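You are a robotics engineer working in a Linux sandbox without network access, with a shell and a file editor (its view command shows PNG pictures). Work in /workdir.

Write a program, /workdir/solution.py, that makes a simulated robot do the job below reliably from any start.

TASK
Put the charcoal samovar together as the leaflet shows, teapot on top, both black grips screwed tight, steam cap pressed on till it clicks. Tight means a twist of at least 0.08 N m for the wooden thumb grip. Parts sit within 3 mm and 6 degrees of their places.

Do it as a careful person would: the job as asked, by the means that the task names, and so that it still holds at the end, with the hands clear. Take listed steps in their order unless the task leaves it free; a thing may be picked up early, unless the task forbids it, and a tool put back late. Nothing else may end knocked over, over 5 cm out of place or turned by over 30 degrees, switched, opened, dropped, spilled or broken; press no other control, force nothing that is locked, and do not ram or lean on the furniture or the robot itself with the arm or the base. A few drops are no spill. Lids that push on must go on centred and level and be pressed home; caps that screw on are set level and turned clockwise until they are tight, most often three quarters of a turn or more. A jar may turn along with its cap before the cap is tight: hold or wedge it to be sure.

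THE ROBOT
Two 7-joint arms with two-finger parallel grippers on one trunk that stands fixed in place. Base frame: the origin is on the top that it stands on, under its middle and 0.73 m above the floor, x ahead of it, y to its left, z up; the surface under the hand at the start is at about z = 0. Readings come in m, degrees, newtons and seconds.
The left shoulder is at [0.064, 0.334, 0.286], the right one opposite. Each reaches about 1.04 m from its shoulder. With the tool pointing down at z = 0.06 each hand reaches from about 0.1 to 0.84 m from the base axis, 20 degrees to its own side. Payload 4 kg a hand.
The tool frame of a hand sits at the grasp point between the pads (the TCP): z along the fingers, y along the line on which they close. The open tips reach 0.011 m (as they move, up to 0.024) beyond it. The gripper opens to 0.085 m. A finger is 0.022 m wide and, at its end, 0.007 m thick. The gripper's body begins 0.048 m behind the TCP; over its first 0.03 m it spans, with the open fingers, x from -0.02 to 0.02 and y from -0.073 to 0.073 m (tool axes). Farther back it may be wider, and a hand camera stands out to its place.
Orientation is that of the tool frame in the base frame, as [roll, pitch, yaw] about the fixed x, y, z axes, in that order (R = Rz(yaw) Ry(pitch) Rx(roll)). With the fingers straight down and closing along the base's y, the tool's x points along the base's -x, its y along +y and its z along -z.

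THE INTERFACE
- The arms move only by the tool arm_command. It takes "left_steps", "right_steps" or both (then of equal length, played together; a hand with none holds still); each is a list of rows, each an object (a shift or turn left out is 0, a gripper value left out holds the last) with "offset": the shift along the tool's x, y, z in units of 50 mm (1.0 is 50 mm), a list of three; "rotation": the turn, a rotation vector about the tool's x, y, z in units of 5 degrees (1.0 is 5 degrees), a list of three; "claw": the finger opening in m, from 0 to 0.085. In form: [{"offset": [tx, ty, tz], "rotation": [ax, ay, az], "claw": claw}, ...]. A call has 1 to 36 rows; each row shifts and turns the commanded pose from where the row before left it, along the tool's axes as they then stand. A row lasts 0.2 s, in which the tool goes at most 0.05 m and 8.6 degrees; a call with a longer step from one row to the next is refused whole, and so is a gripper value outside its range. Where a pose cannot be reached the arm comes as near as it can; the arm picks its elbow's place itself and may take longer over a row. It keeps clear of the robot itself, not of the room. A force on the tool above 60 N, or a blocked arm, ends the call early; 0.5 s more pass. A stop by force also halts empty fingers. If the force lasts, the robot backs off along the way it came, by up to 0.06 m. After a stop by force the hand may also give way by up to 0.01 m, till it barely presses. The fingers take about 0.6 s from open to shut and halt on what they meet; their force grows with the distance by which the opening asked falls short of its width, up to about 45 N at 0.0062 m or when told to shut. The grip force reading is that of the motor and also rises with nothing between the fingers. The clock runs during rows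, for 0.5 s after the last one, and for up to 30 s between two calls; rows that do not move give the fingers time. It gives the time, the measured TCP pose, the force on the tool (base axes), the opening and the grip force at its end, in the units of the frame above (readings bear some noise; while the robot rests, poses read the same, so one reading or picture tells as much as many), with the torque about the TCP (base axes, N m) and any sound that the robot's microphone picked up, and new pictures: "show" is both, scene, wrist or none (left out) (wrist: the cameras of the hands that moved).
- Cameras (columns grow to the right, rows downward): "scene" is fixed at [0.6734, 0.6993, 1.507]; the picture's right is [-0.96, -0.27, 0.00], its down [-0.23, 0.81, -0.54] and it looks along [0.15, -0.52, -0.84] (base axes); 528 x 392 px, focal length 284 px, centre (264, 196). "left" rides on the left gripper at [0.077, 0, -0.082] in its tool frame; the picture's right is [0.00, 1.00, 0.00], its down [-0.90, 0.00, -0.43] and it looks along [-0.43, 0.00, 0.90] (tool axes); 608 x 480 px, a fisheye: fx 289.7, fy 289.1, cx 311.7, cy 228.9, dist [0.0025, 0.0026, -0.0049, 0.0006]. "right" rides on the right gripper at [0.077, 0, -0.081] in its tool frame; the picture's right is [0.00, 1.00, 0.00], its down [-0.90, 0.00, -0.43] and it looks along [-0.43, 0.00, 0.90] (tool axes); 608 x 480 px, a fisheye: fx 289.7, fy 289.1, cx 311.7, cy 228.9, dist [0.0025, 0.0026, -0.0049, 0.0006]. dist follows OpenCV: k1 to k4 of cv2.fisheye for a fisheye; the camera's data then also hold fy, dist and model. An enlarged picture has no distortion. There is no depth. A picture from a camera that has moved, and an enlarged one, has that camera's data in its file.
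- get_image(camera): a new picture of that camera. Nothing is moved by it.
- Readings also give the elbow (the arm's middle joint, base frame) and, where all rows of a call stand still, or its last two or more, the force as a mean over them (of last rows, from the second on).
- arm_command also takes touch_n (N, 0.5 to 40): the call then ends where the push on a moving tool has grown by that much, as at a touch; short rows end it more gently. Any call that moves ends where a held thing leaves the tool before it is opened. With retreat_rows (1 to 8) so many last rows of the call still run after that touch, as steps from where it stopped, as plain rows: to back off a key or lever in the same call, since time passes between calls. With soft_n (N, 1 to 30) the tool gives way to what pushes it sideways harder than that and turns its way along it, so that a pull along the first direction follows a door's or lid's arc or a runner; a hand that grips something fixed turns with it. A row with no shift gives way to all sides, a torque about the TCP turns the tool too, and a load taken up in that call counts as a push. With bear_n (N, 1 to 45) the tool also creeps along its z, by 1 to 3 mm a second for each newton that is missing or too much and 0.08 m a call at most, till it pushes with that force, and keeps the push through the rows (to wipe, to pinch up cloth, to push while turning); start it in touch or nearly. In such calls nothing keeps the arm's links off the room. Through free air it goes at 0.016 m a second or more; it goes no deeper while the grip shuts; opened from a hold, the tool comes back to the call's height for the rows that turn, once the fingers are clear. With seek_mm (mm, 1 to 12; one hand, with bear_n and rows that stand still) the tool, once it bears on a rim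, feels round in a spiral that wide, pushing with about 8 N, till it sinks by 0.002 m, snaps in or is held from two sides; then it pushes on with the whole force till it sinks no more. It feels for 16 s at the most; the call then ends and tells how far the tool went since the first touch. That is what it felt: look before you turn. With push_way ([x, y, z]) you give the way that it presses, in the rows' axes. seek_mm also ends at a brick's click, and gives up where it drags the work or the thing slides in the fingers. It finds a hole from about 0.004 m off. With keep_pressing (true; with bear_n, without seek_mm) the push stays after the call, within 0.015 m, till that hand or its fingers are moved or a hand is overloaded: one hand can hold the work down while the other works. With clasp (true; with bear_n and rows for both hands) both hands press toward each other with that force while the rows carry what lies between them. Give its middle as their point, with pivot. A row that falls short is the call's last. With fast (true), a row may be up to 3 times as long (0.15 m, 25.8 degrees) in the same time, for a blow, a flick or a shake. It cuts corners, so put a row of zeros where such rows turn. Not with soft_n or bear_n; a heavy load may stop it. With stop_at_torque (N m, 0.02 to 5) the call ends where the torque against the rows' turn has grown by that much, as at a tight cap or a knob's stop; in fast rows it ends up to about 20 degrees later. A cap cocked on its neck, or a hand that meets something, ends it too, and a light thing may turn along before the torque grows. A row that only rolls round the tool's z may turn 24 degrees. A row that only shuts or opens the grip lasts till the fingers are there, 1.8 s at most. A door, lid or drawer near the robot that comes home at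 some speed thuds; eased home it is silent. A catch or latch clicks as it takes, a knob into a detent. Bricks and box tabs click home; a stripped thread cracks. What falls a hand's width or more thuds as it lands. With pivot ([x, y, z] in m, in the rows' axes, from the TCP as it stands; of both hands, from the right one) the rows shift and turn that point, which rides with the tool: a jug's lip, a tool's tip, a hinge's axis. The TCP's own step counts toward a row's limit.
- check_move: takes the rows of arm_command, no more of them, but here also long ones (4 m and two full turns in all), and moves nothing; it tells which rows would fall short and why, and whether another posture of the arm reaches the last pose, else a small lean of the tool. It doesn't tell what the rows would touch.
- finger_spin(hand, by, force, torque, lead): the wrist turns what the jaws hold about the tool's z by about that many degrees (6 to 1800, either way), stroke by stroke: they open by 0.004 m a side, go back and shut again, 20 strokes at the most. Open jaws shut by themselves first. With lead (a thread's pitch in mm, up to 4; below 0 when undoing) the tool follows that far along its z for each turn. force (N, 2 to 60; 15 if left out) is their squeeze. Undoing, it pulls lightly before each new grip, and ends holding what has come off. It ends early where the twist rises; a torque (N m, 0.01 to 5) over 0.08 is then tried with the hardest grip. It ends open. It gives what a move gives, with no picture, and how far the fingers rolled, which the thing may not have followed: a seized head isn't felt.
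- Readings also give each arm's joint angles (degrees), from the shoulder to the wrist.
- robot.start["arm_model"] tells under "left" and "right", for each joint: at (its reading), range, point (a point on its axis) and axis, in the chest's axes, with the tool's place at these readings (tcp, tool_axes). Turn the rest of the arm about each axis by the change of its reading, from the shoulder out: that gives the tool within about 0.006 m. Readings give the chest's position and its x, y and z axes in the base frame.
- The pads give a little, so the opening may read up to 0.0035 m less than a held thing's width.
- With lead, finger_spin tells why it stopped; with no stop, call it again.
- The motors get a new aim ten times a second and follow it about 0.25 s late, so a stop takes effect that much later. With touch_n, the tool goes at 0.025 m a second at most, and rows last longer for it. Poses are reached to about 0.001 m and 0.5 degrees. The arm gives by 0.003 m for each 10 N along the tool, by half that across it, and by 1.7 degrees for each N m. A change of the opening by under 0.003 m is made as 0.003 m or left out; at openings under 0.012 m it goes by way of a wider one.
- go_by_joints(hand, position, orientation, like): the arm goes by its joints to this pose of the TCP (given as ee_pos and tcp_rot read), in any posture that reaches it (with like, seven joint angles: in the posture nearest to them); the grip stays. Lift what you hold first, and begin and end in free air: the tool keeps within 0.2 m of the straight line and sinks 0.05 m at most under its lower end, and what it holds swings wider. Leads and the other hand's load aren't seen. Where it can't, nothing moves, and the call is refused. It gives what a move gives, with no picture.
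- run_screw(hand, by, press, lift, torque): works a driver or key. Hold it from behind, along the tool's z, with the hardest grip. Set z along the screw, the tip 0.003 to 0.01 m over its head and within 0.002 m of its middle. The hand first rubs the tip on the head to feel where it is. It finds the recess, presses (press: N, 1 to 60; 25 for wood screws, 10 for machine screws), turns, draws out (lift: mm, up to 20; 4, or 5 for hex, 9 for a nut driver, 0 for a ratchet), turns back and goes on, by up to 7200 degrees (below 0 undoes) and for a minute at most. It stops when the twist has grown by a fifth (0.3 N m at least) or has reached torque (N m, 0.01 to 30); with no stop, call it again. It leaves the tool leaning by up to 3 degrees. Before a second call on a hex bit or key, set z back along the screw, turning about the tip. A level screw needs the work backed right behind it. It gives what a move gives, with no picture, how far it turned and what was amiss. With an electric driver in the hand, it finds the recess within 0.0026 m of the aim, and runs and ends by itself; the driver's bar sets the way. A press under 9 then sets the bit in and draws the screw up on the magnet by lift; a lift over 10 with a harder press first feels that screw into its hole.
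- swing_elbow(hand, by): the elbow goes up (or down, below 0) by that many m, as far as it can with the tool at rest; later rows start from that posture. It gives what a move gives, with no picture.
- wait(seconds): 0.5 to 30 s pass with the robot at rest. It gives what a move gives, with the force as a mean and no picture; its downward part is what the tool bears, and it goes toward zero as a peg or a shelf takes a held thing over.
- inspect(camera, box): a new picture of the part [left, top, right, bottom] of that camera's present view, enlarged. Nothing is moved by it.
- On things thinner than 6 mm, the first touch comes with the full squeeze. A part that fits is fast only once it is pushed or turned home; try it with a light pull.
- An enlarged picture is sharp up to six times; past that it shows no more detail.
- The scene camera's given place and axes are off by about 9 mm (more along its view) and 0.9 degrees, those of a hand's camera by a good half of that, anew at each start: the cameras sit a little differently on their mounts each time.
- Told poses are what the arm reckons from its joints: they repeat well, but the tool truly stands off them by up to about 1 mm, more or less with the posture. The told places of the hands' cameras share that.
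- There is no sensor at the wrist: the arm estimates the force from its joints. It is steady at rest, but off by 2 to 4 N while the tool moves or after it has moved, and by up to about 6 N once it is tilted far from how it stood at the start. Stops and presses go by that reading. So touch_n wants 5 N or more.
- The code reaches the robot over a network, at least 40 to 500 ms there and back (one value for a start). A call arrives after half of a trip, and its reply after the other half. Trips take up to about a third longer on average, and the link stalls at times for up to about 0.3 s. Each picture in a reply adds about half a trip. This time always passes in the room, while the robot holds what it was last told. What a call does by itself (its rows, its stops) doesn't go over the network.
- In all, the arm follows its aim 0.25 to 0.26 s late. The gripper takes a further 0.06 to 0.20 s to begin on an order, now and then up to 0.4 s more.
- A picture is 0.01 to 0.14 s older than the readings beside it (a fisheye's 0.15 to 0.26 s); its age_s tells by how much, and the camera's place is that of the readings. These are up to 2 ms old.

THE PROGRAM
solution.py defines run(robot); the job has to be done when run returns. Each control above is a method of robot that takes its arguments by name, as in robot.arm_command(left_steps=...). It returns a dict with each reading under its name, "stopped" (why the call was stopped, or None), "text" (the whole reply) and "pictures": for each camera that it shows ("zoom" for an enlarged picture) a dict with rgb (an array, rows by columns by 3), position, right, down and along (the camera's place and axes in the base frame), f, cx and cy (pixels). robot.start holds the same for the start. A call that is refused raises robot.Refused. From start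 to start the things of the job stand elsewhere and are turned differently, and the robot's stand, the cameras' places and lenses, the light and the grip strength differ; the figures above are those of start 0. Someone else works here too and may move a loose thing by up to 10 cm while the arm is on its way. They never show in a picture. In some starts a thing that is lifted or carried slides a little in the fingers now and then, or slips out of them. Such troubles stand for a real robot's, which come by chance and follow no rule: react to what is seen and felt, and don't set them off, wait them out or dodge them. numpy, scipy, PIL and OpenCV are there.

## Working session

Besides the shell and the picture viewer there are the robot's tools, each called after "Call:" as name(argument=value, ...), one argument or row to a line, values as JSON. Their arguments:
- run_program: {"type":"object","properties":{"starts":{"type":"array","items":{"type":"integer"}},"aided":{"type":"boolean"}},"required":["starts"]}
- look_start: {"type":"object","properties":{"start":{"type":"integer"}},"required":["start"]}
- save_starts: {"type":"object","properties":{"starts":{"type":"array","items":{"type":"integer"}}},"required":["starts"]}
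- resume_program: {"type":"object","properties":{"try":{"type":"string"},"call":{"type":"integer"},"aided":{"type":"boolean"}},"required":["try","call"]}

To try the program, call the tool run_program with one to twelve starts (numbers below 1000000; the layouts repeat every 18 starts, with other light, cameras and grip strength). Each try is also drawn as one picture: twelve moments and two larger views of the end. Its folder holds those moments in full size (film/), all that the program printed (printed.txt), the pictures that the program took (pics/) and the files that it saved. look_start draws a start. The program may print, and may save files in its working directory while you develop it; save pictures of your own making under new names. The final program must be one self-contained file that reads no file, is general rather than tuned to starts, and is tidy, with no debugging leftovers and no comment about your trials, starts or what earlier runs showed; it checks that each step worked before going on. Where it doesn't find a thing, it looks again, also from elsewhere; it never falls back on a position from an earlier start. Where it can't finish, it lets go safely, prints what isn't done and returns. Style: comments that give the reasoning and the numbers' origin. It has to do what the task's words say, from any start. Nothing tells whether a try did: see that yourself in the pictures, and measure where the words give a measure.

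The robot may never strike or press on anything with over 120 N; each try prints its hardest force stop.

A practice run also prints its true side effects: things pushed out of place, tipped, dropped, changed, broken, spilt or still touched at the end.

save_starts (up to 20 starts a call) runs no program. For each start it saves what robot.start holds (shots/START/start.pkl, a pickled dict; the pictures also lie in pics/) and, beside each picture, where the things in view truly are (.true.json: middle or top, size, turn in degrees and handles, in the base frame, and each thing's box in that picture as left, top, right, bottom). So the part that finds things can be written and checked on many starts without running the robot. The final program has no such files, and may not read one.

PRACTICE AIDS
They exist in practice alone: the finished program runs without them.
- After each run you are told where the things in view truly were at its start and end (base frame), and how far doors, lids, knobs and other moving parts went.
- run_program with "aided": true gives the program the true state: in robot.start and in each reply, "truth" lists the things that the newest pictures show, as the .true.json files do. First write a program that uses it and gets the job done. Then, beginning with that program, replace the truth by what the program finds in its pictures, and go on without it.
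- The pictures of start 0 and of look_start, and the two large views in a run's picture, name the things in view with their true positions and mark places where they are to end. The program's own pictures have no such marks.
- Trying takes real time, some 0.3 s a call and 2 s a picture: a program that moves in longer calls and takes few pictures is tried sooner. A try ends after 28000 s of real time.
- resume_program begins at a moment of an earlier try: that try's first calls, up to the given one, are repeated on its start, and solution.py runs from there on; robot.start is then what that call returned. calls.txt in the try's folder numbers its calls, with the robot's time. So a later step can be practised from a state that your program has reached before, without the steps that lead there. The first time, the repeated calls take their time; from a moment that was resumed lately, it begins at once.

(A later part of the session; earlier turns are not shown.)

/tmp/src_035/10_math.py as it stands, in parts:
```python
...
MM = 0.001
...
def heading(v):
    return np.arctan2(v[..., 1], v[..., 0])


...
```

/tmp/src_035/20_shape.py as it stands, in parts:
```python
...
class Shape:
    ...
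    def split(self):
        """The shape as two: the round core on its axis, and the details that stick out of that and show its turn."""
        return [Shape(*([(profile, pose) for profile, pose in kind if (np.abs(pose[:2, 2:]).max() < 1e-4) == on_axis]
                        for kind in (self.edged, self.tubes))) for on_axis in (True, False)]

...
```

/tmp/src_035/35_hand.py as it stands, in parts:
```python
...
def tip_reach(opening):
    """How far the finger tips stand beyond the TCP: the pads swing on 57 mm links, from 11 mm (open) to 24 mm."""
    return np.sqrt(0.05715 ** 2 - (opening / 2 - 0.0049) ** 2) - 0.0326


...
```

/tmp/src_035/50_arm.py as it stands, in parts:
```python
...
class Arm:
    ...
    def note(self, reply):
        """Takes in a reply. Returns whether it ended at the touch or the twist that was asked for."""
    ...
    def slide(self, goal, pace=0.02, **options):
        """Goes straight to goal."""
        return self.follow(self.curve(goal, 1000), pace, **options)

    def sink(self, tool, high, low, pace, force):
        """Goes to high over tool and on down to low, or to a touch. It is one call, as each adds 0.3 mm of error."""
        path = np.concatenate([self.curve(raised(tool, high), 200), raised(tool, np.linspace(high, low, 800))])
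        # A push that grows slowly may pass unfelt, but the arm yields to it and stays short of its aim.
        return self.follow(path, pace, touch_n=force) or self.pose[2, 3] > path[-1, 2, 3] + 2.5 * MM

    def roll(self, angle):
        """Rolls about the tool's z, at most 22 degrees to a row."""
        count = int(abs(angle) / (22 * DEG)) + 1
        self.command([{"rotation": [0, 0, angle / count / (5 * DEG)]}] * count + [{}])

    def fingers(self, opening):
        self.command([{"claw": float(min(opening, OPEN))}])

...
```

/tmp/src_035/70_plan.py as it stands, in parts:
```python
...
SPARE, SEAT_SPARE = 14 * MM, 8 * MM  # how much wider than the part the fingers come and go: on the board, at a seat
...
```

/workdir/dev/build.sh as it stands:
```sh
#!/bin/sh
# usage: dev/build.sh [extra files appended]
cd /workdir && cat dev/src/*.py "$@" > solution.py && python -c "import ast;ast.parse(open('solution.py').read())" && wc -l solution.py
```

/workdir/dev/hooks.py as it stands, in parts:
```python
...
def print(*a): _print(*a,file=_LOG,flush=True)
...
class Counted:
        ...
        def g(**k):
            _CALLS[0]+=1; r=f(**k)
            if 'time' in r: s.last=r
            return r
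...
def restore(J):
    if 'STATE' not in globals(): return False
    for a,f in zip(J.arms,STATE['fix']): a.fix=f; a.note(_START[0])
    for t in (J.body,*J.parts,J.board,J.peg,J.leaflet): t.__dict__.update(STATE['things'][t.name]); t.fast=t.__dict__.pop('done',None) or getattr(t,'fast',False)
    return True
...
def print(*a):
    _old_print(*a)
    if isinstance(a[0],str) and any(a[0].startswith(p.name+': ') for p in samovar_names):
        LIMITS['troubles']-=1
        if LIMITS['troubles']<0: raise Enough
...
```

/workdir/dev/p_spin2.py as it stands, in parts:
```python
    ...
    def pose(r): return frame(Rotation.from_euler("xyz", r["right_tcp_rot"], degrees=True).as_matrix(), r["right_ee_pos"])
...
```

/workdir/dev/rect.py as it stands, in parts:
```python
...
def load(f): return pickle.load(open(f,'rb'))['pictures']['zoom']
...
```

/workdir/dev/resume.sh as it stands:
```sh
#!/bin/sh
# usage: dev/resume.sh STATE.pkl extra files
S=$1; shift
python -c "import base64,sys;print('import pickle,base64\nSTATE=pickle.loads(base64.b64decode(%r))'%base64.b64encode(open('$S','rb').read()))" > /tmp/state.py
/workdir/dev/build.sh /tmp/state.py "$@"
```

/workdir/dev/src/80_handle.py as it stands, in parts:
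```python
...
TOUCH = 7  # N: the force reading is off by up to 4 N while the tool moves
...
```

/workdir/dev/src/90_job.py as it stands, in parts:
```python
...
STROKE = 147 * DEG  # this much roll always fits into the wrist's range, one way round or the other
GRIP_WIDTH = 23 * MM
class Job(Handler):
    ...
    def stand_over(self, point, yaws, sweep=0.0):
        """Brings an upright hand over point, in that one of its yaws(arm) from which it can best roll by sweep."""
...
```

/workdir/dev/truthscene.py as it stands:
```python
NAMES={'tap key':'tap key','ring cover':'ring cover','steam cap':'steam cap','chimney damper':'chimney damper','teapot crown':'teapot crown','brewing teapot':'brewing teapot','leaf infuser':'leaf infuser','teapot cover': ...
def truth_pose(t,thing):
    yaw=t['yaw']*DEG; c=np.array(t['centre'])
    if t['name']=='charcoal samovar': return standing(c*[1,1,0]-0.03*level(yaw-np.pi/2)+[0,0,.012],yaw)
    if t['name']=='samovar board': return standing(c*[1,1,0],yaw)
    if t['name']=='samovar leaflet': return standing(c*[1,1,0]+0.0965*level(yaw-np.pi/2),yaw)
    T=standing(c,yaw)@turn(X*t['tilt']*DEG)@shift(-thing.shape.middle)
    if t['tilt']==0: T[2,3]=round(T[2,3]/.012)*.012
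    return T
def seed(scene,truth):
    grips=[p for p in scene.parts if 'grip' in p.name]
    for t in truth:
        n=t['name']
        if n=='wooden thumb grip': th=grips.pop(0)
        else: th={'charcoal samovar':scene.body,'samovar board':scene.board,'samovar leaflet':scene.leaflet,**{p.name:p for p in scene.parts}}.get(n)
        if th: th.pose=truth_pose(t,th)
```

View /tmp/s.png

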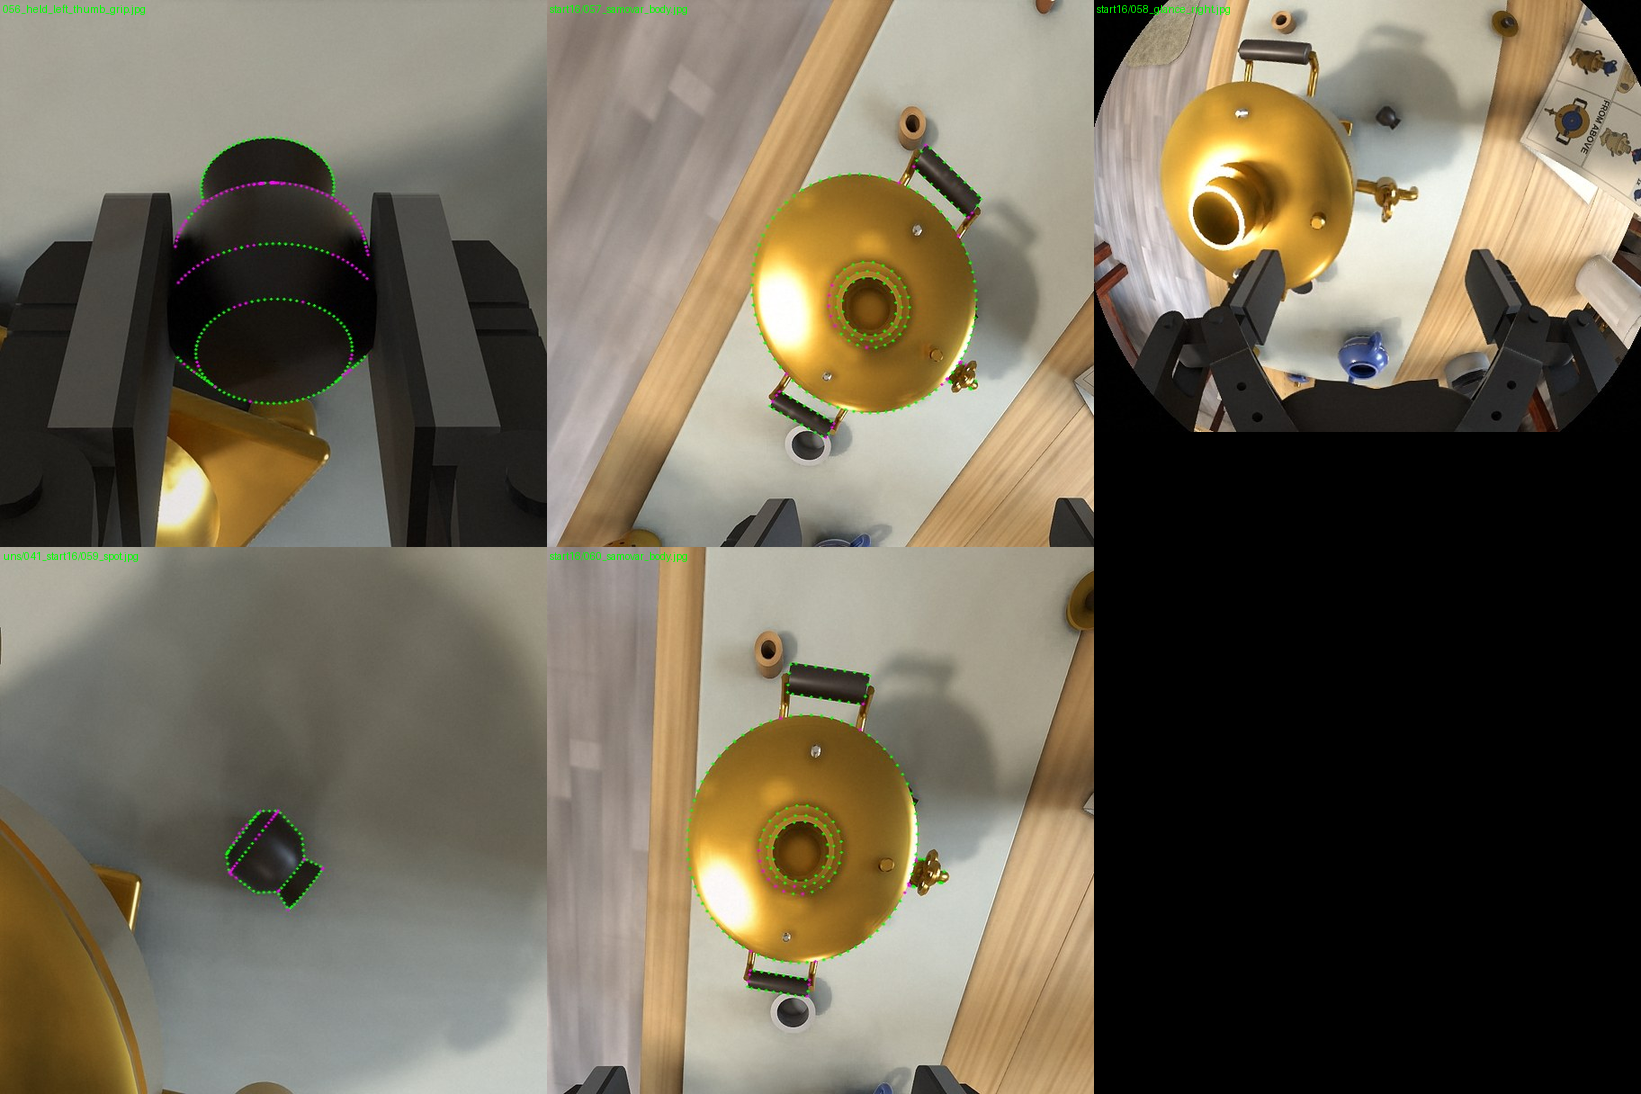

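```bash
cd /workdir && sed -n 150,204p runs/041_start9/calls.txt | tr '\n' ';'; ls runs/041_start9/state*; grep -n "ADVANCE" runs/041_start9/log.txt | head -8; cat dev/tt.py
```

```text
150 278.7 s arm_command;151 280.1 s arm_command;152 280.3 s inspect;153 280.7 s check_move;154 282.8 s arm_command;155 282.9 s inspect;156 283.6 s check_move;157 289.7 s arm_command;158 291.2 s arm_command;159 294.4 s arm_command;160 296.2 s arm_command;161 298.9 s arm_command;162 300.0 s arm_command;163 303.0 s arm_command;164 304.6 s arm_command;165 306.4 s arm_command;166 309.2 s arm_command;167 310.3 s arm_command;168 313.1 s arm_command;169 314.7 s arm_command;170 316.5 s arm_command;171 319.2 s arm_command;172 320.3 s arm_command;173 323.3 s arm_command;174 324.9 s arm_command;175 326.2 s arm_command;176 329.0 s arm_command;177 330.1 s arm_command;178 332.8 s arm_command;179 334.6 s arm_command;180 336.3 s arm_command;181 339.1 s arm_command;182 341.0 s arm_command;183 343.8 s arm_command;184 345.4 s arm_command;185 347.2 s arm_command;186 350.0 s arm_command;187 351.6 s arm_command;188 354.3 s arm_command;189 356.0 s arm_command;190 357.0 s arm_command;191 359.8 s arm_command;192 361.5 s arm_command;193 364.3 s arm_command;194 365.9 s arm_command;195 373.2 s finger_spin;196 376.6 s arm_command;197 383.9 s finger_spin;198 387.4 s arm_command;199 394.4 s finger_spin;200 397.9 s arm_command;201 410.7 s finger_spin;202 412.9 s arm_command;203 414.0 s arm_command;204 416.3 s arm_command;runs/041_start9/state_045_bearings.pkl
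runs/041_start9/state_080_tap_key.pkl
runs/041_start9/state_104_ring_cover.pkl
runs/041_start9/state_131_left_thumb_grip.pkl
runs/041_start9/state_155_left_thumb_grip.pkl
runs/041_start9/state_214_left_thumb_grip.pkl
runs/041_start9/state_229_right_thumb_grip.pkl
runs/041_start9/state_253_right_thumb_grip.pkl
runs/041_start9/state_303_steam_cap.pkl
runs/041_start9/state_328_steam_cap.pkl
runs/041_start9/state_386_chimney_damper.pkl
runs/041_start9/state_410_teapot_crown.pkl
runs/041_start9/state_435_brewing_teapot.pkl
runs/041_start9/state_467_leaf_infuser.pkl
runs/041_start9/state_491_teapot_cover.pkl
24:t156 call 80 ADVANCE tap key
35:t195 call 104 ADVANCE ring cover
46:t242 call 131 ADVANCE left thumb grip
57:t283 call 155 ADVANCE left thumb grip
67:t427 call 214 ADVANCE left thumb grip
72:t459 call 229 ADVANCE right thumb grip
83:t496 call 253 ADVANCE right thumb grip
88:t606 call 303 ADVANCE steam cap
import pickle,glob,sys
last={}
for f in sorted(glob.glob('runs/%s*/[0-9]*.pkl'%sys.argv[1]),key=lambda f:int(f.split('/')[-1].split('_')[0])):
    T=pickle.load(open(f,'rb')).get('truth') or ()
    for t in T:
        n=t['name']
        if not any(k in n for k in sys.argv[2:]): continue
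        s=(t['centre'],t['yaw'],t['tilt'])
        if last.get(n)!=s: print(f.split('/')[-1][:28],n,s)
        last[n]=s
```

```bash
cd /workdir && cat > /tmp/exp1.py <<'E'
def run(robot):
    R=Counted(robot); J=Job(R); restore(J); g=J.grips[0]
    def show(tag,arm):
        r=R.get_image(camera='scene'); T=r.get('truth') or []
        o=[(t['name'][-5:],np.round(np.array(t['centre'])*1e3).astype(int).tolist(),t['yaw']) for t in T if t['name'] in('charcoal samovar','ring cover') or 'grip' in t['name'] and t['centre'][2]>.1]
        if not any('grip' in x[0] for x in o):
            T=R.get_image(camera=arm.side).get('truth') or []
            o=[(t['name'][-5:],np.round(np.array(t['centre'])*1e3).astype(int).tolist(),t['yaw']) for t in T if t['name'] in('charcoal samovar','ring cover') or 'grip' in t['name'] and t['centre'][2]>.1]
        _print(tag,o,'M',arm.reply[arm.side+'_ft_torque'][2],'op',arm.opening)
    radial=heading(g.pose[:3,3]-J.cover.pose[:3,3]); point=g.pose[:3,3]+(11*MM+tip_reach(GRIP_WIDTH))*Z
    arm,tool=J.stand_over(point,lambda arm:(radial,radial+np.pi),STROKE)
    arm.fingers(GRIP_WIDTH+SPARE); arm.sink(tool,30*MM,0,5*MM,TOUCH+3); _print(point); show('start',arm)
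    for k in range(7):
        arm.fingers(GRIP_WIDTH-3*MM); arm.roll(STROKE); m=arm.reply[arm.side+'_ft_torque'][2],arm.opening
        arm.fingers(GRIP_WIDTH+8*MM); arm.roll(-STROKE); arm.slide(tool); show((k,m),arm)
    for k in range(5):
        r=R.finger_spin(hand=arm.side,by=70,force=20,torque=0.13,lead=0.7); t=arm.note(r); _print(r['text'][:260].replace('\n',' ')); arm.slide(tool); show('spin',arm)
        if t: break
E
sh dev/resume.sh runs/041_start9/state_155_left_thumb_grip.pkl dev/truthscene.py dev/hooks.py /tmp/exp1.py
```

```text
2207 solution.py
```

Call:
resume_program(
  try="041_start9",
  call=155,
  aided=true,
)

```text
start 9: the program ran to its end; ended at 385 s after 50 calls; force stops 0; side effects: none; picture: runs/042_start9/film.png
truly, at the start (base frame, m): charcoal samovar middle [0.447, -0.095, 0.112], turned -53.0 degrees; tap key middle [0.772, -0.311, 0.042], turned 44.0 degrees; ring cover middle [0.579, -0.285, 0.025], turned 118.0 degrees; chimney damper middle [0.725, -0.132, 0.025], turned -107.0 degrees; teapot crown middle [0.482, 0.186, 0.03], turned -140.0 degrees; brewing teapot middle [0.194, 0.135, 0.045], turned -166.0 degrees; leaf infuser middle [0.298, -0.01, 0.031], turned 63.0 degrees; teapot cover middle [0.228, 0.304, 0.027], turned 139.0 degrees; wooden thumb grip middle [0.849, -0.246, 0.025], turned 0.0 degrees; wooden thumb grip middle [0.71, -0.379, 0.025], turned -103.0 degrees; steam cap middle [0.632, -0.021, 0.021], turned -56.0 degrees; samovar board middle [0.469, -0.053, 0.018], turned 136.0 degrees; samovar leaflet middle [0.429, -0.472, 0.133], turned 135.0 degrees
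truly, at the end (base frame, m): charcoal samovar middle [0.447, -0.096, 0.112], turned -54.0 degrees; tap key middle [0.391, -0.137, 0.12], turned 133.0 degrees; ring cover middle [0.472, -0.078, 0.184], turned -54.0 degrees; chimney damper middle [0.725, -0.132, 0.025], turned -107.0 degrees; teapot crown middle [0.482, 0.187, 0.03], turned -140.0 degrees; brewing teapot middle [0.194, 0.135, 0.045], turned -166.0 degrees; leaf infuser middle [0.298, -0.01, 0.031], turned 63.0 degrees; teapot cover middle [0.228, 0.305, 0.027], turned 139.0 degrees; wooden thumb grip middle [0.44, -0.033, 0.196], turned -94.0 degrees; steam cap middle [0.632, -0.021, 0.021], turned -56.0 degrees; samovar board middle [0.469, -0.053, 0.018], turned 136.0 degrees
[ 0.44 -0.03  0.22]
start [('movar', [447, -95, 112], -53.0), ('cover', [472, -76, 184], -53.0), (' grip', [439, -32, 198], -95.0)] M -0.12 op 0.0377
(0, (-0.1, 0.0229)) [('movar', [447, -95, 112], -53.0), ('cover', [472, -76, 184], -54.0), (' grip', [439, -32, 198], 119.0)] M -0.01 op 0.0314
(1, (-0.07, 0.0229)) [('movar', [447, -97, 112], -54.0), ('cover', [471, -78, 184], -54.0), (' grip', [439, -33, 198], -30.0)] M -0.15 op 0.0314
(2, (-0.11, 0.0229)) [('movar', [447, -97, 112], -54.0), ('cover', [471, -78, 184], -55.0), (' grip', [440, -32, 197], -177.0)] M -0.11 op 0.0307
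(3, (-0.07, 0.0226)) [('movar', [447, -97, 112], -54.0), ('cover', [471, -78, 184], -55.0), (' grip', [440, -32, 197], 36.0)] M -0.04 op 0.0314
(4, (-0.08, 0.0229)) [('movar', [447, -97, 112], -54.0), ('cover', [471, -78, 184], -56.0), (' grip', [440, -32, 197], -113.0)] M -0.09 op 0.0307
(5, (-0.07, 0.0229)) [('movar', [447, -96, 112], -54.0), ('cover', [471, -78, 184], -55.0), (' grip', [440, -32, 196], 101.0)] M -0.14 op 0.0314
(6, (-0.1, 0.0229)) [('movar', [447, -96, 112], -54.0), ('cover', [472, -77, 184], -57.0), (' grip', [441, -32, 196], -48.0)] M -0.17 op 0.0307
time: 382.7 left_ee_pos: [0.4437, 0.5109, 0.3712] left_tcp_rot: [179.9, -0.1, 24.7] left_ft_force: [-0.3, -0.1, -0.4] left_mean force: [-0.35, -0.16, -0.37] left_ft_torque: [-0.08, -0.22, -0.08] left_opening: 0.0851 left_gripper_force: 0.0 left_joint angles: [
spin [('movar', [447, -96, 112], -54.0), ('cover', [472, -78, 184], -54.0), (' grip', [440, -33, 196], -94.0)] M -0.13 op 0.0337
```

```bash
cd /workdir && cat > dev/turns.py <<'E'
import pickle,glob,sys,numpy as np
for d in sorted(glob.glob('runs/'+sys.argv[1])):
    H={}
    for f in sorted(glob.glob(d+'/[0-9]*.pkl'),key=lambda f:int(f.split('/')[-1].split('_')[0])):
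        T=pickle.load(open(f,'rb')).get('truth') or ()
        c=[t for t in T if t['name']=='ring cover' and abs(t['centre'][2]-.184)<.002]
        for t in T:
            if c and 'grip' in t['name'] and .194<t['centre'][2]<.1995:
                v=np.subtract(t['centre'],c[0]['centre']); a=np.radians(c[0]['yaw']); s=v[0]*np.cos(a)+v[1]*np.sin(a)
                H.setdefault(s>0,[]).append((t['yaw']-c[0]['yaw'],t['centre'][2]))
    print(d[5:],[('%+.0f'%((h[0][0]-h[-1][0]+180)%360-180),h[0][1],h[-1][1]) for k,h in sorted(H.items())])
E
python dev/turns.py '04[01]_*'
```

```text
040_start1 [('+0', 0.198, 0.196), ('+1', 0.198, 0.196)]
040_start10 [('+0', 0.198, 0.196), ('-1', 0.198, 0.196)]
040_start12 [('-2', 0.198, 0.196), ('+0', 0.198, 0.196)]
040_start17 [('-3', 0.198, 0.196), ('+0', 0.198, 0.196)]
041_start0 [('-1', 0.198, 0.196), ('+0', 0.198, 0.196)]
041_start11 [('-2', 0.198, 0.196), ('-1', 0.198, 0.196)]
041_start15 [('+0', 0.198, 0.196), ('-3', 0.198, 0.196)]
041_start16 []
041_start6 [('+0', 0.198, 0.196), ('-8', 0.198, 0.196)]
041_start9 [('+0', 0.198, 0.196), ('+0', 0.198, 0.196)]
```

```bash
cd /workdir; python dev/tt.py 041_start6 "thumb grip" "ring cover" | awk '!s[$2$3$4$5$6$7$8$9$10]++' | tail -22; ls runs/041_start6/state*; grep -n "finger_spin" runs/041_start6/calls.txt; cat runs/03[6-9]_start9/printed.txt | cut -c1-200 | head -70
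```

```text
004_samovar_body.pkl wooden thumb grip ([0.779, -0.305, 0.025], 132.0, 0)
043_held_ring_cover.pkl ring cover ([0.596, -0.304, 0.084], -40.0, 0)
044_samovar_body.pkl ring cover ([0.449, -0.112, 0.305], 46.0, 0)
047_held_ring_cover.pkl ring cover ([0.489, -0.011, 0.235], 46.0, 0)
048_ring_cover.pkl ring cover ([0.49, -0.011, 0.184], 46.0, 0)
051_held_left_thumb_grip.pkl wooden thumb grip ([0.779, -0.305, 0.085], 132.0, 0)
053_samovar_body.pkl wooden thumb grip ([0.412, -0.071, 0.221], 140.0, 1)
056_held_left_thumb_grip.pkl wooden thumb grip ([0.451, -0.05, 0.218], 140.0, 1)
057_held_left_thumb_grip.pkl wooden thumb grip ([0.452, -0.05, 0.218], 140.0, 0)
058_left_thumb_grip.pkl wooden thumb grip ([0.452, -0.051, 0.198], 140.0, 0)
060_samovar_body.pkl ring cover ([0.489, -0.011, 0.184], 44.0, 0)
060_samovar_body.pkl wooden thumb grip ([0.449, -0.05, 0.196], 138.0, 0)
064_held_right_thumb_grip.pk wooden thumb grip ([0.727, -0.404, 0.085], -146.0, 0)
066_samovar_body.pkl wooden thumb grip ([0.468, 0.007, 0.25], -86.0, 1)
069_held_right_thumb_grip.pk wooden thumb grip ([0.528, 0.028, 0.219], -86.0, 0)
070_right_thumb_grip.pkl ring cover ([0.489, -0.011, 0.184], 45.0, 0)
070_right_thumb_grip.pkl wooden thumb grip ([0.528, 0.028, 0.198], -86.0, 0)
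070_right_thumb_grip.pkl wooden thumb grip ([0.45, -0.05, 0.196], 139.0, 0)
072_samovar_body.pkl wooden thumb grip ([0.528, 0.027, 0.196], -79.0, 0)
082_steam_cap.pkl ring cover ([0.49, -0.011, 0.184], 45.0, 0)
082_steam_cap.pkl wooden thumb grip ([0.528, 0.028, 0.196], -78.0, 0)
085_ring_cover.pkl wooden thumb grip ([0.451, -0.05, 0.196], 139.0, 0)
runs/041_start6/state_046_bearings.pkl
runs/041_start6/state_082_tap_key.pkl
runs/041_start6/state_106_ring_cover.pkl
runs/041_start6/state_129_left_thumb_grip.pkl
runs/041_start6/state_158_left_thumb_grip.pkl
runs/041_start6/state_208_right_thumb_grip.pkl
runs/041_start6/state_232_right_thumb_grip.pkl
runs/041_start6/state_282_steam_cap.pkl
runs/041_start6/state_307_steam_cap.pkl
runs/041_start6/state_336_chimney_damper.pkl
runs/041_start6/state_360_teapot_crown.pkl
runs/041_start6/state_372_teapot_crown.pkl
runs/041_start6/state_378_teapot_crown.pkl
runs/041_start6/state_412_brewing_teapot.pkl
runs/041_start6/state_440_leaf_infuser.pkl
runs/041_start6/state_463_teapot_cover.pkl
198:198 399.9 s finger_spin
272:272 553.5 s finger_spin
time: 571.7
left_ee_pos: [0.4432, 0.5119, 0.371]
left_tcp_rot: [179.8, 0.2, 24.8]
left_ft_force: [0.4, -1.2, 0.7]
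left_ft_torque: [0.02, 0.0, -0.08]
left_opening: 0.0851
left_gripper_force: 0.1
left_joint angles: [-15.9, 15.2, 13.5, 77.1, -3.7, 88.3, 4.3]
left_elbow: [0.1661, 0.366, 0.6911]
right_ee_pos: [0.5038, -0.1267, 0.2189]
right_tcp_rot: [-178.9, 0.6, 121.5]
right_ft_force: [2.8, -3.4, -0.7]
right_ft_torque: [0.06, 0.03, -0.17]
right_opening: 0.0226
right_gripper_force: 26.9
right_joint angles: [5.5, 33.0, -32.0, 83.4, 18.5, 69.8, 81.4]
right_elbow: [0.2861, -0.315, 0.6401]
chest position: [0.0, -0.0001, 0.2858]
chest axes: [[1.0, 0.0, 0.0], [0.0, 1.0, 0.0], [0.0, 0.0, 1.0]]
stops so far: 1, the hardest at 60 N
stopped: the force on the tool passed its limit at 60 N (the readings are from after the stop); the commanded pose is now the measured one
fingers rolled: 2.0
strokes: 1
start 568.3 [0.5063, -0.1218, 0.2184] [-179.9, -0.1, 127.4] F [1.1, 0.5, -1.2] T [-0.04, 0.23, -0.02] 0.0344 0.0 None
claw 569.6 [0.5063, -0.1218, 0.2185] [-179.9, 0.0, 127.4] F [1.1, 0.6, -1.2] T [-0.05, 0.24, -0.03] 0.0278 0.1 None
wait 570.9 [0.5063, -0.1218, 0.2185] [-179.9, 0.0, 127.4] F [1.1, 0.7, -1.2] T [-0.06, 0.25, -0.03] 0.0278 0.1 None
claw 572.2 [0.5064, -0.1217, 0.2186] [-180.0, 0.0, 127.4] F [1.8, 0.1, -0.4] T [0.15, 0.23, -0.08] 0.0237 0.6 None
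wait 573.5 [0.5064, -0.1217, 0.2186] [-180.0, -0.1, 127.4] F [1.9, 0.1, -0.4] T [0.15, 0.23, -0.09] 0.0237 0.1 None
claw 574.8 [0.5065, -0.1217, 0.2186] [-180.0, -0.1, 127.4] F [0.3, -0.3, -0.7] T [0.15, 0.04, -0.06] 0.0229 16.1 None
wait 576.1 [0.5065, -0.1217, 0.2186] [-180.0, -0.1, 127.4] F [0.3, -0.4, -0.8] T [0.16, 0.06, -0.07] 0.0229 16.6 None
roll 577.8 [0.5065, -0.1219, 0.2186] [-180.0, -0.1, 124.9] F [0.2, 0.7, -1.2] T [-0.06, 0.12, -0.09] 0.0229 16.3 None
roll 579.2 [0.5062, -0.1219, 0.2186] [-179.9, -0.1, 122.4] F [0.2, -0.9, -1.1] T [0.14, 0.19, 0.06] 0.0229 15.6 None
roll 580.7 [0.506, -0.1218, 0.2186] [-179.9, -0.1, 119.9] F [1.3, 0.2, 0.7] T [0.08, 0.3, 0.09] 0.0229 15.8 None
roll 582.2 [0.5059, -0.1223, 0.2186] [-179.8, -0.1, 117.6] F [0.4, -2.8, -0.3] T [0.17, 0.26, -0.02] 0.0226 16.3 None
roll 583.6 [0.506, -0.1228, 0.2184] [-179.6, -0.1, 115.1] F [-1.2, -2.5, -0.4] T [-0.03, 0.09, -0.06] 0.0229 15.2 None
roll 585.1 [0.5061, -0.1223, 0.2184] [-179.7, 0.2, 112.5] F [-1.4, -1.6, -0.8] T [-0.19, 0.06, 0.07] 0.0229 16.1 None
shut 586.0 [0.5061, -0.1224, 0.2184] [-179.8, -0.1, 112.4] F [0.9, -1.4, -2.5] T [0.14, 0.19, -0.12] 0.0229 25.5 None
wait 587.3 [0.5061, -0.1224, 0.2184] [-179.8, -0.1, 112.4] F [1.3, -0.8, -2.6] T [0.15, 0.18, -0.12] 0.0229 25.8 None
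roll 588.3 [0.5023, -0.1219, 0.2182] [-179.1, 0.0, 111.9] F [1.0, 3.7, -2.4] T [0.36, 0.03, -0.26] 0.0229 25.4 stopped in row 2 (right hand): the force on the tool passed its limit at 60 N (the readin
roll 589.7 [0.501, -0.1218, 0.2176] [-178.6, 0.0, 109.9] F [-2.4, 3.8, 0.0] T [0.07, 0.02, -0.06] 0.0229 25.6 None
roll 591.2 [0.5008, -0.1222, 0.2175] [-178.7, 0.0, 107.4] F [-3.1, 3.4, -2.3] T [-0.02, -0.05, 0.02] 0.0226 25.5 None
roll 592.6 [0.5003, -0.1223, 0.2173] [-178.6, 0.1, 105.0] F [-1.8, 4.5, -1.1] T [0.05, 0.23, -0.06] 0.0226 25.1 None
roll 594.1 [0.5006, -0.1232, 0.2173] [-178.6, 0.3, 102.6] F [-2.4, 2.2, -2.0] T [0.1, 0.22, 0.14] 0.0226 25.5 None
roll 595.6 [0.5006, -0.1231, 0.2178] [-178.4, 0.2, 100.1] F [-4.7, 2.4, 0.0] T [0.04, -0.05, 0.13] 0.0226 25.5 None
open 597.7 [0.4996, -0.1225, 0.2164] [-178.5, 0.1, 100.1] F [0.3, -0.2, -1.4] T [0.07, 0.0, -0.03] 0.0352 0.1 None
wait 598.9 [0.4995, -0.1225, 0.2163] [-178.5, 0.1, 100.1] F [0.3, -0.3, -1.4] T [0.1, 0.02, -0.03] 0.0352 0.1 None
    [('movar', [0.447, -0.095, 0.112], -53.0), ('p key', [0.392, -0.137, 0.12], 127.0), ('cover', [0.471, -0.077, 0.184], -50.0), (' grip', [0.506, -0.12, 0.196], -3.0), (' grip', [0.436, -0.035, 0.19
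spin {'by': 60, 'force': 20, 'torque': 0.08, 'lead': 0.7} 579.9 [ 0.   0.1 -0.1] 122 T -0.1 0.0344 0.0 2.0 the twist at the wrist rose to
spin {'by': 60, 'force': 20, 'torque': 0.08, 'lead': 0.7} 592.3 [-0.2  0.  -0.1] 119 T -0.14 0.0344 0.1 2.0 the twist at the wrist rose to
spin {'by': 60, 'force': 20, 'torque': 0.08, 'lead': 0.7} 604.6 [-0.3 -0.4 -0.2] 120 T -0.06 0.0344 0.2 2.0 the twist at the wrist rose to
    [('movar', [0.447, -0.095, 0.112], -53.0), ('p key', [0.392, -0.137, 0.12], 127.0), ('cover', [0.471, -0.077, 0.184], -52.0), (' grip', [0.504, -0.12, 0.196], -7.0), (' grip', [0.437, -0.033, 0.19
spin {'by': -20, 'force': 20, 'torque': 0.08} 617.5 [-0.1  0.3 -0.3] 133 T -0.06 0.0348 0.1 -2.0 the twist at the wrist rose to
    [('movar', [0.447, -0.095, 0.112], -53.0), ('p key', [0.392, -0.137, 0.12], 127.0), ('cover', [0.471, -0.076, 0.184], -52.0), (' grip', [0.505, -0.12, 0.196], 2.0), (' grip', [0.438, -0.033, 0.196
spin {'by': -40, 'force': 20} 624.8 [0.2 0.4 0.5] 167 T -0.09 0.0344 0.0 -40.0 
    [('movar', [0.447, -0.095, 0.112], -53.0), ('p key', [0.392, -0.137, 0.12], 127.0), ('cover', [0.471, -0.077, 0.184], -52.0), (' grip', [0.505, -0.12, 0.196], 42.0), (' grip', [0.437, -0.034, 0.19
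spin {'by': 90, 'force': 20, 'torque': 0.03, 'lead': 0.7} 639.7 [-0.6 -0.8 -0.6] 104 T -0.11 0.0348 0.0 18.0 the twist at the wrist rose to
    [('movar', [0.447, -0.095, 0.112], -53.0), ('p key', [0.392, -0.137, 0.12], 127.0), ('cover', [0.471, -0.076, 0.184], -52.0), (' grip', [0.505, -0.119, 0.196], 16.0), (' grip', [0.437, -0.033, 0.1
spin {'by': 60, 'force': 20, 'torque': 0.08, 'lead': 0.7} 653.2 [-0.3 -1.   0.4] 116 T -0.07 0.0348 0.0 2.0 the twist at the wrist rose to
    [('movar', [0.447, -0.095, 0.112], -53.0), ('p key', [0.392, -0.137, 0.12], 127.0), ('cover', [0.471, -0.076, 0.184], -53.0), (' grip', [0.505, -0.12, 0.196], 2.0), (' grip', [0.438, -0.033, 0.196
spin {'by': 60, 'force': 20, 'torque': 0.08, 'lead': 0.7} 666.4 [ 0.1 -0.5 -0.2] 120 T -0.03 0.0344 0.1 2.0 the twist at the wrist rose to
    [('movar', [0.447, -0.095, 0.112], -53.0), ('p key', [0.392, -0.137, 0.12], 127.0), ('cover', [0.471, -0.077, 0.184], -52.0), (' grip', [0.505, -0.12, 0.196], -5.0), (' grip', [0.437, -0.033, 0.19
spin {'by': 60, 'force': 20, 'torque': 0.13, 'lead': 0.7} 679.4 [-0.1 -1.2  0. ] 115 T -0.05 0.0344 0.1 2.0 the twist at the wrist rose to
    [('movar', [0.447, -0.095, 0.112], -53.0), ('p key', [0.392, -0.137, 0.12], 128.0), ('cover', [0.471, -0.077, 0.184], -52.0), (' grip', [0.505, -0.12, 0.196], -7.0), (' grip', [0.437, -0.034, 0.19
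    rel 47.0 cover -50.0 [0.447, -0.095, 0.112] -53.0
spin 0.13 589.6 [-0.6  0.7 -1. ] 115 T -0.08 0.0344 0.1 42.0 the twist at the wrist rose to
    rel 47.0 cover -52.0 [0.447, -0.095, 0.112] -53.0
spin 0.13 612.5 [-1.5 -0.4 -0.1] 112 T -0.05 0.0344 0.0 42.0 the twist at the wrist rose to
    rel 46.0 cover -53.0 [0.447, -0.095, 0.112] -53.0
spin 0.13 636.1 [-0.9  0.7 -1. ] 112 T -0.14 0.0344 0.0 42.0 the twist at the wrist rose to
    rel 46.0 cover -52.0 [0.447, -0.095, 0.112] -53.0
```

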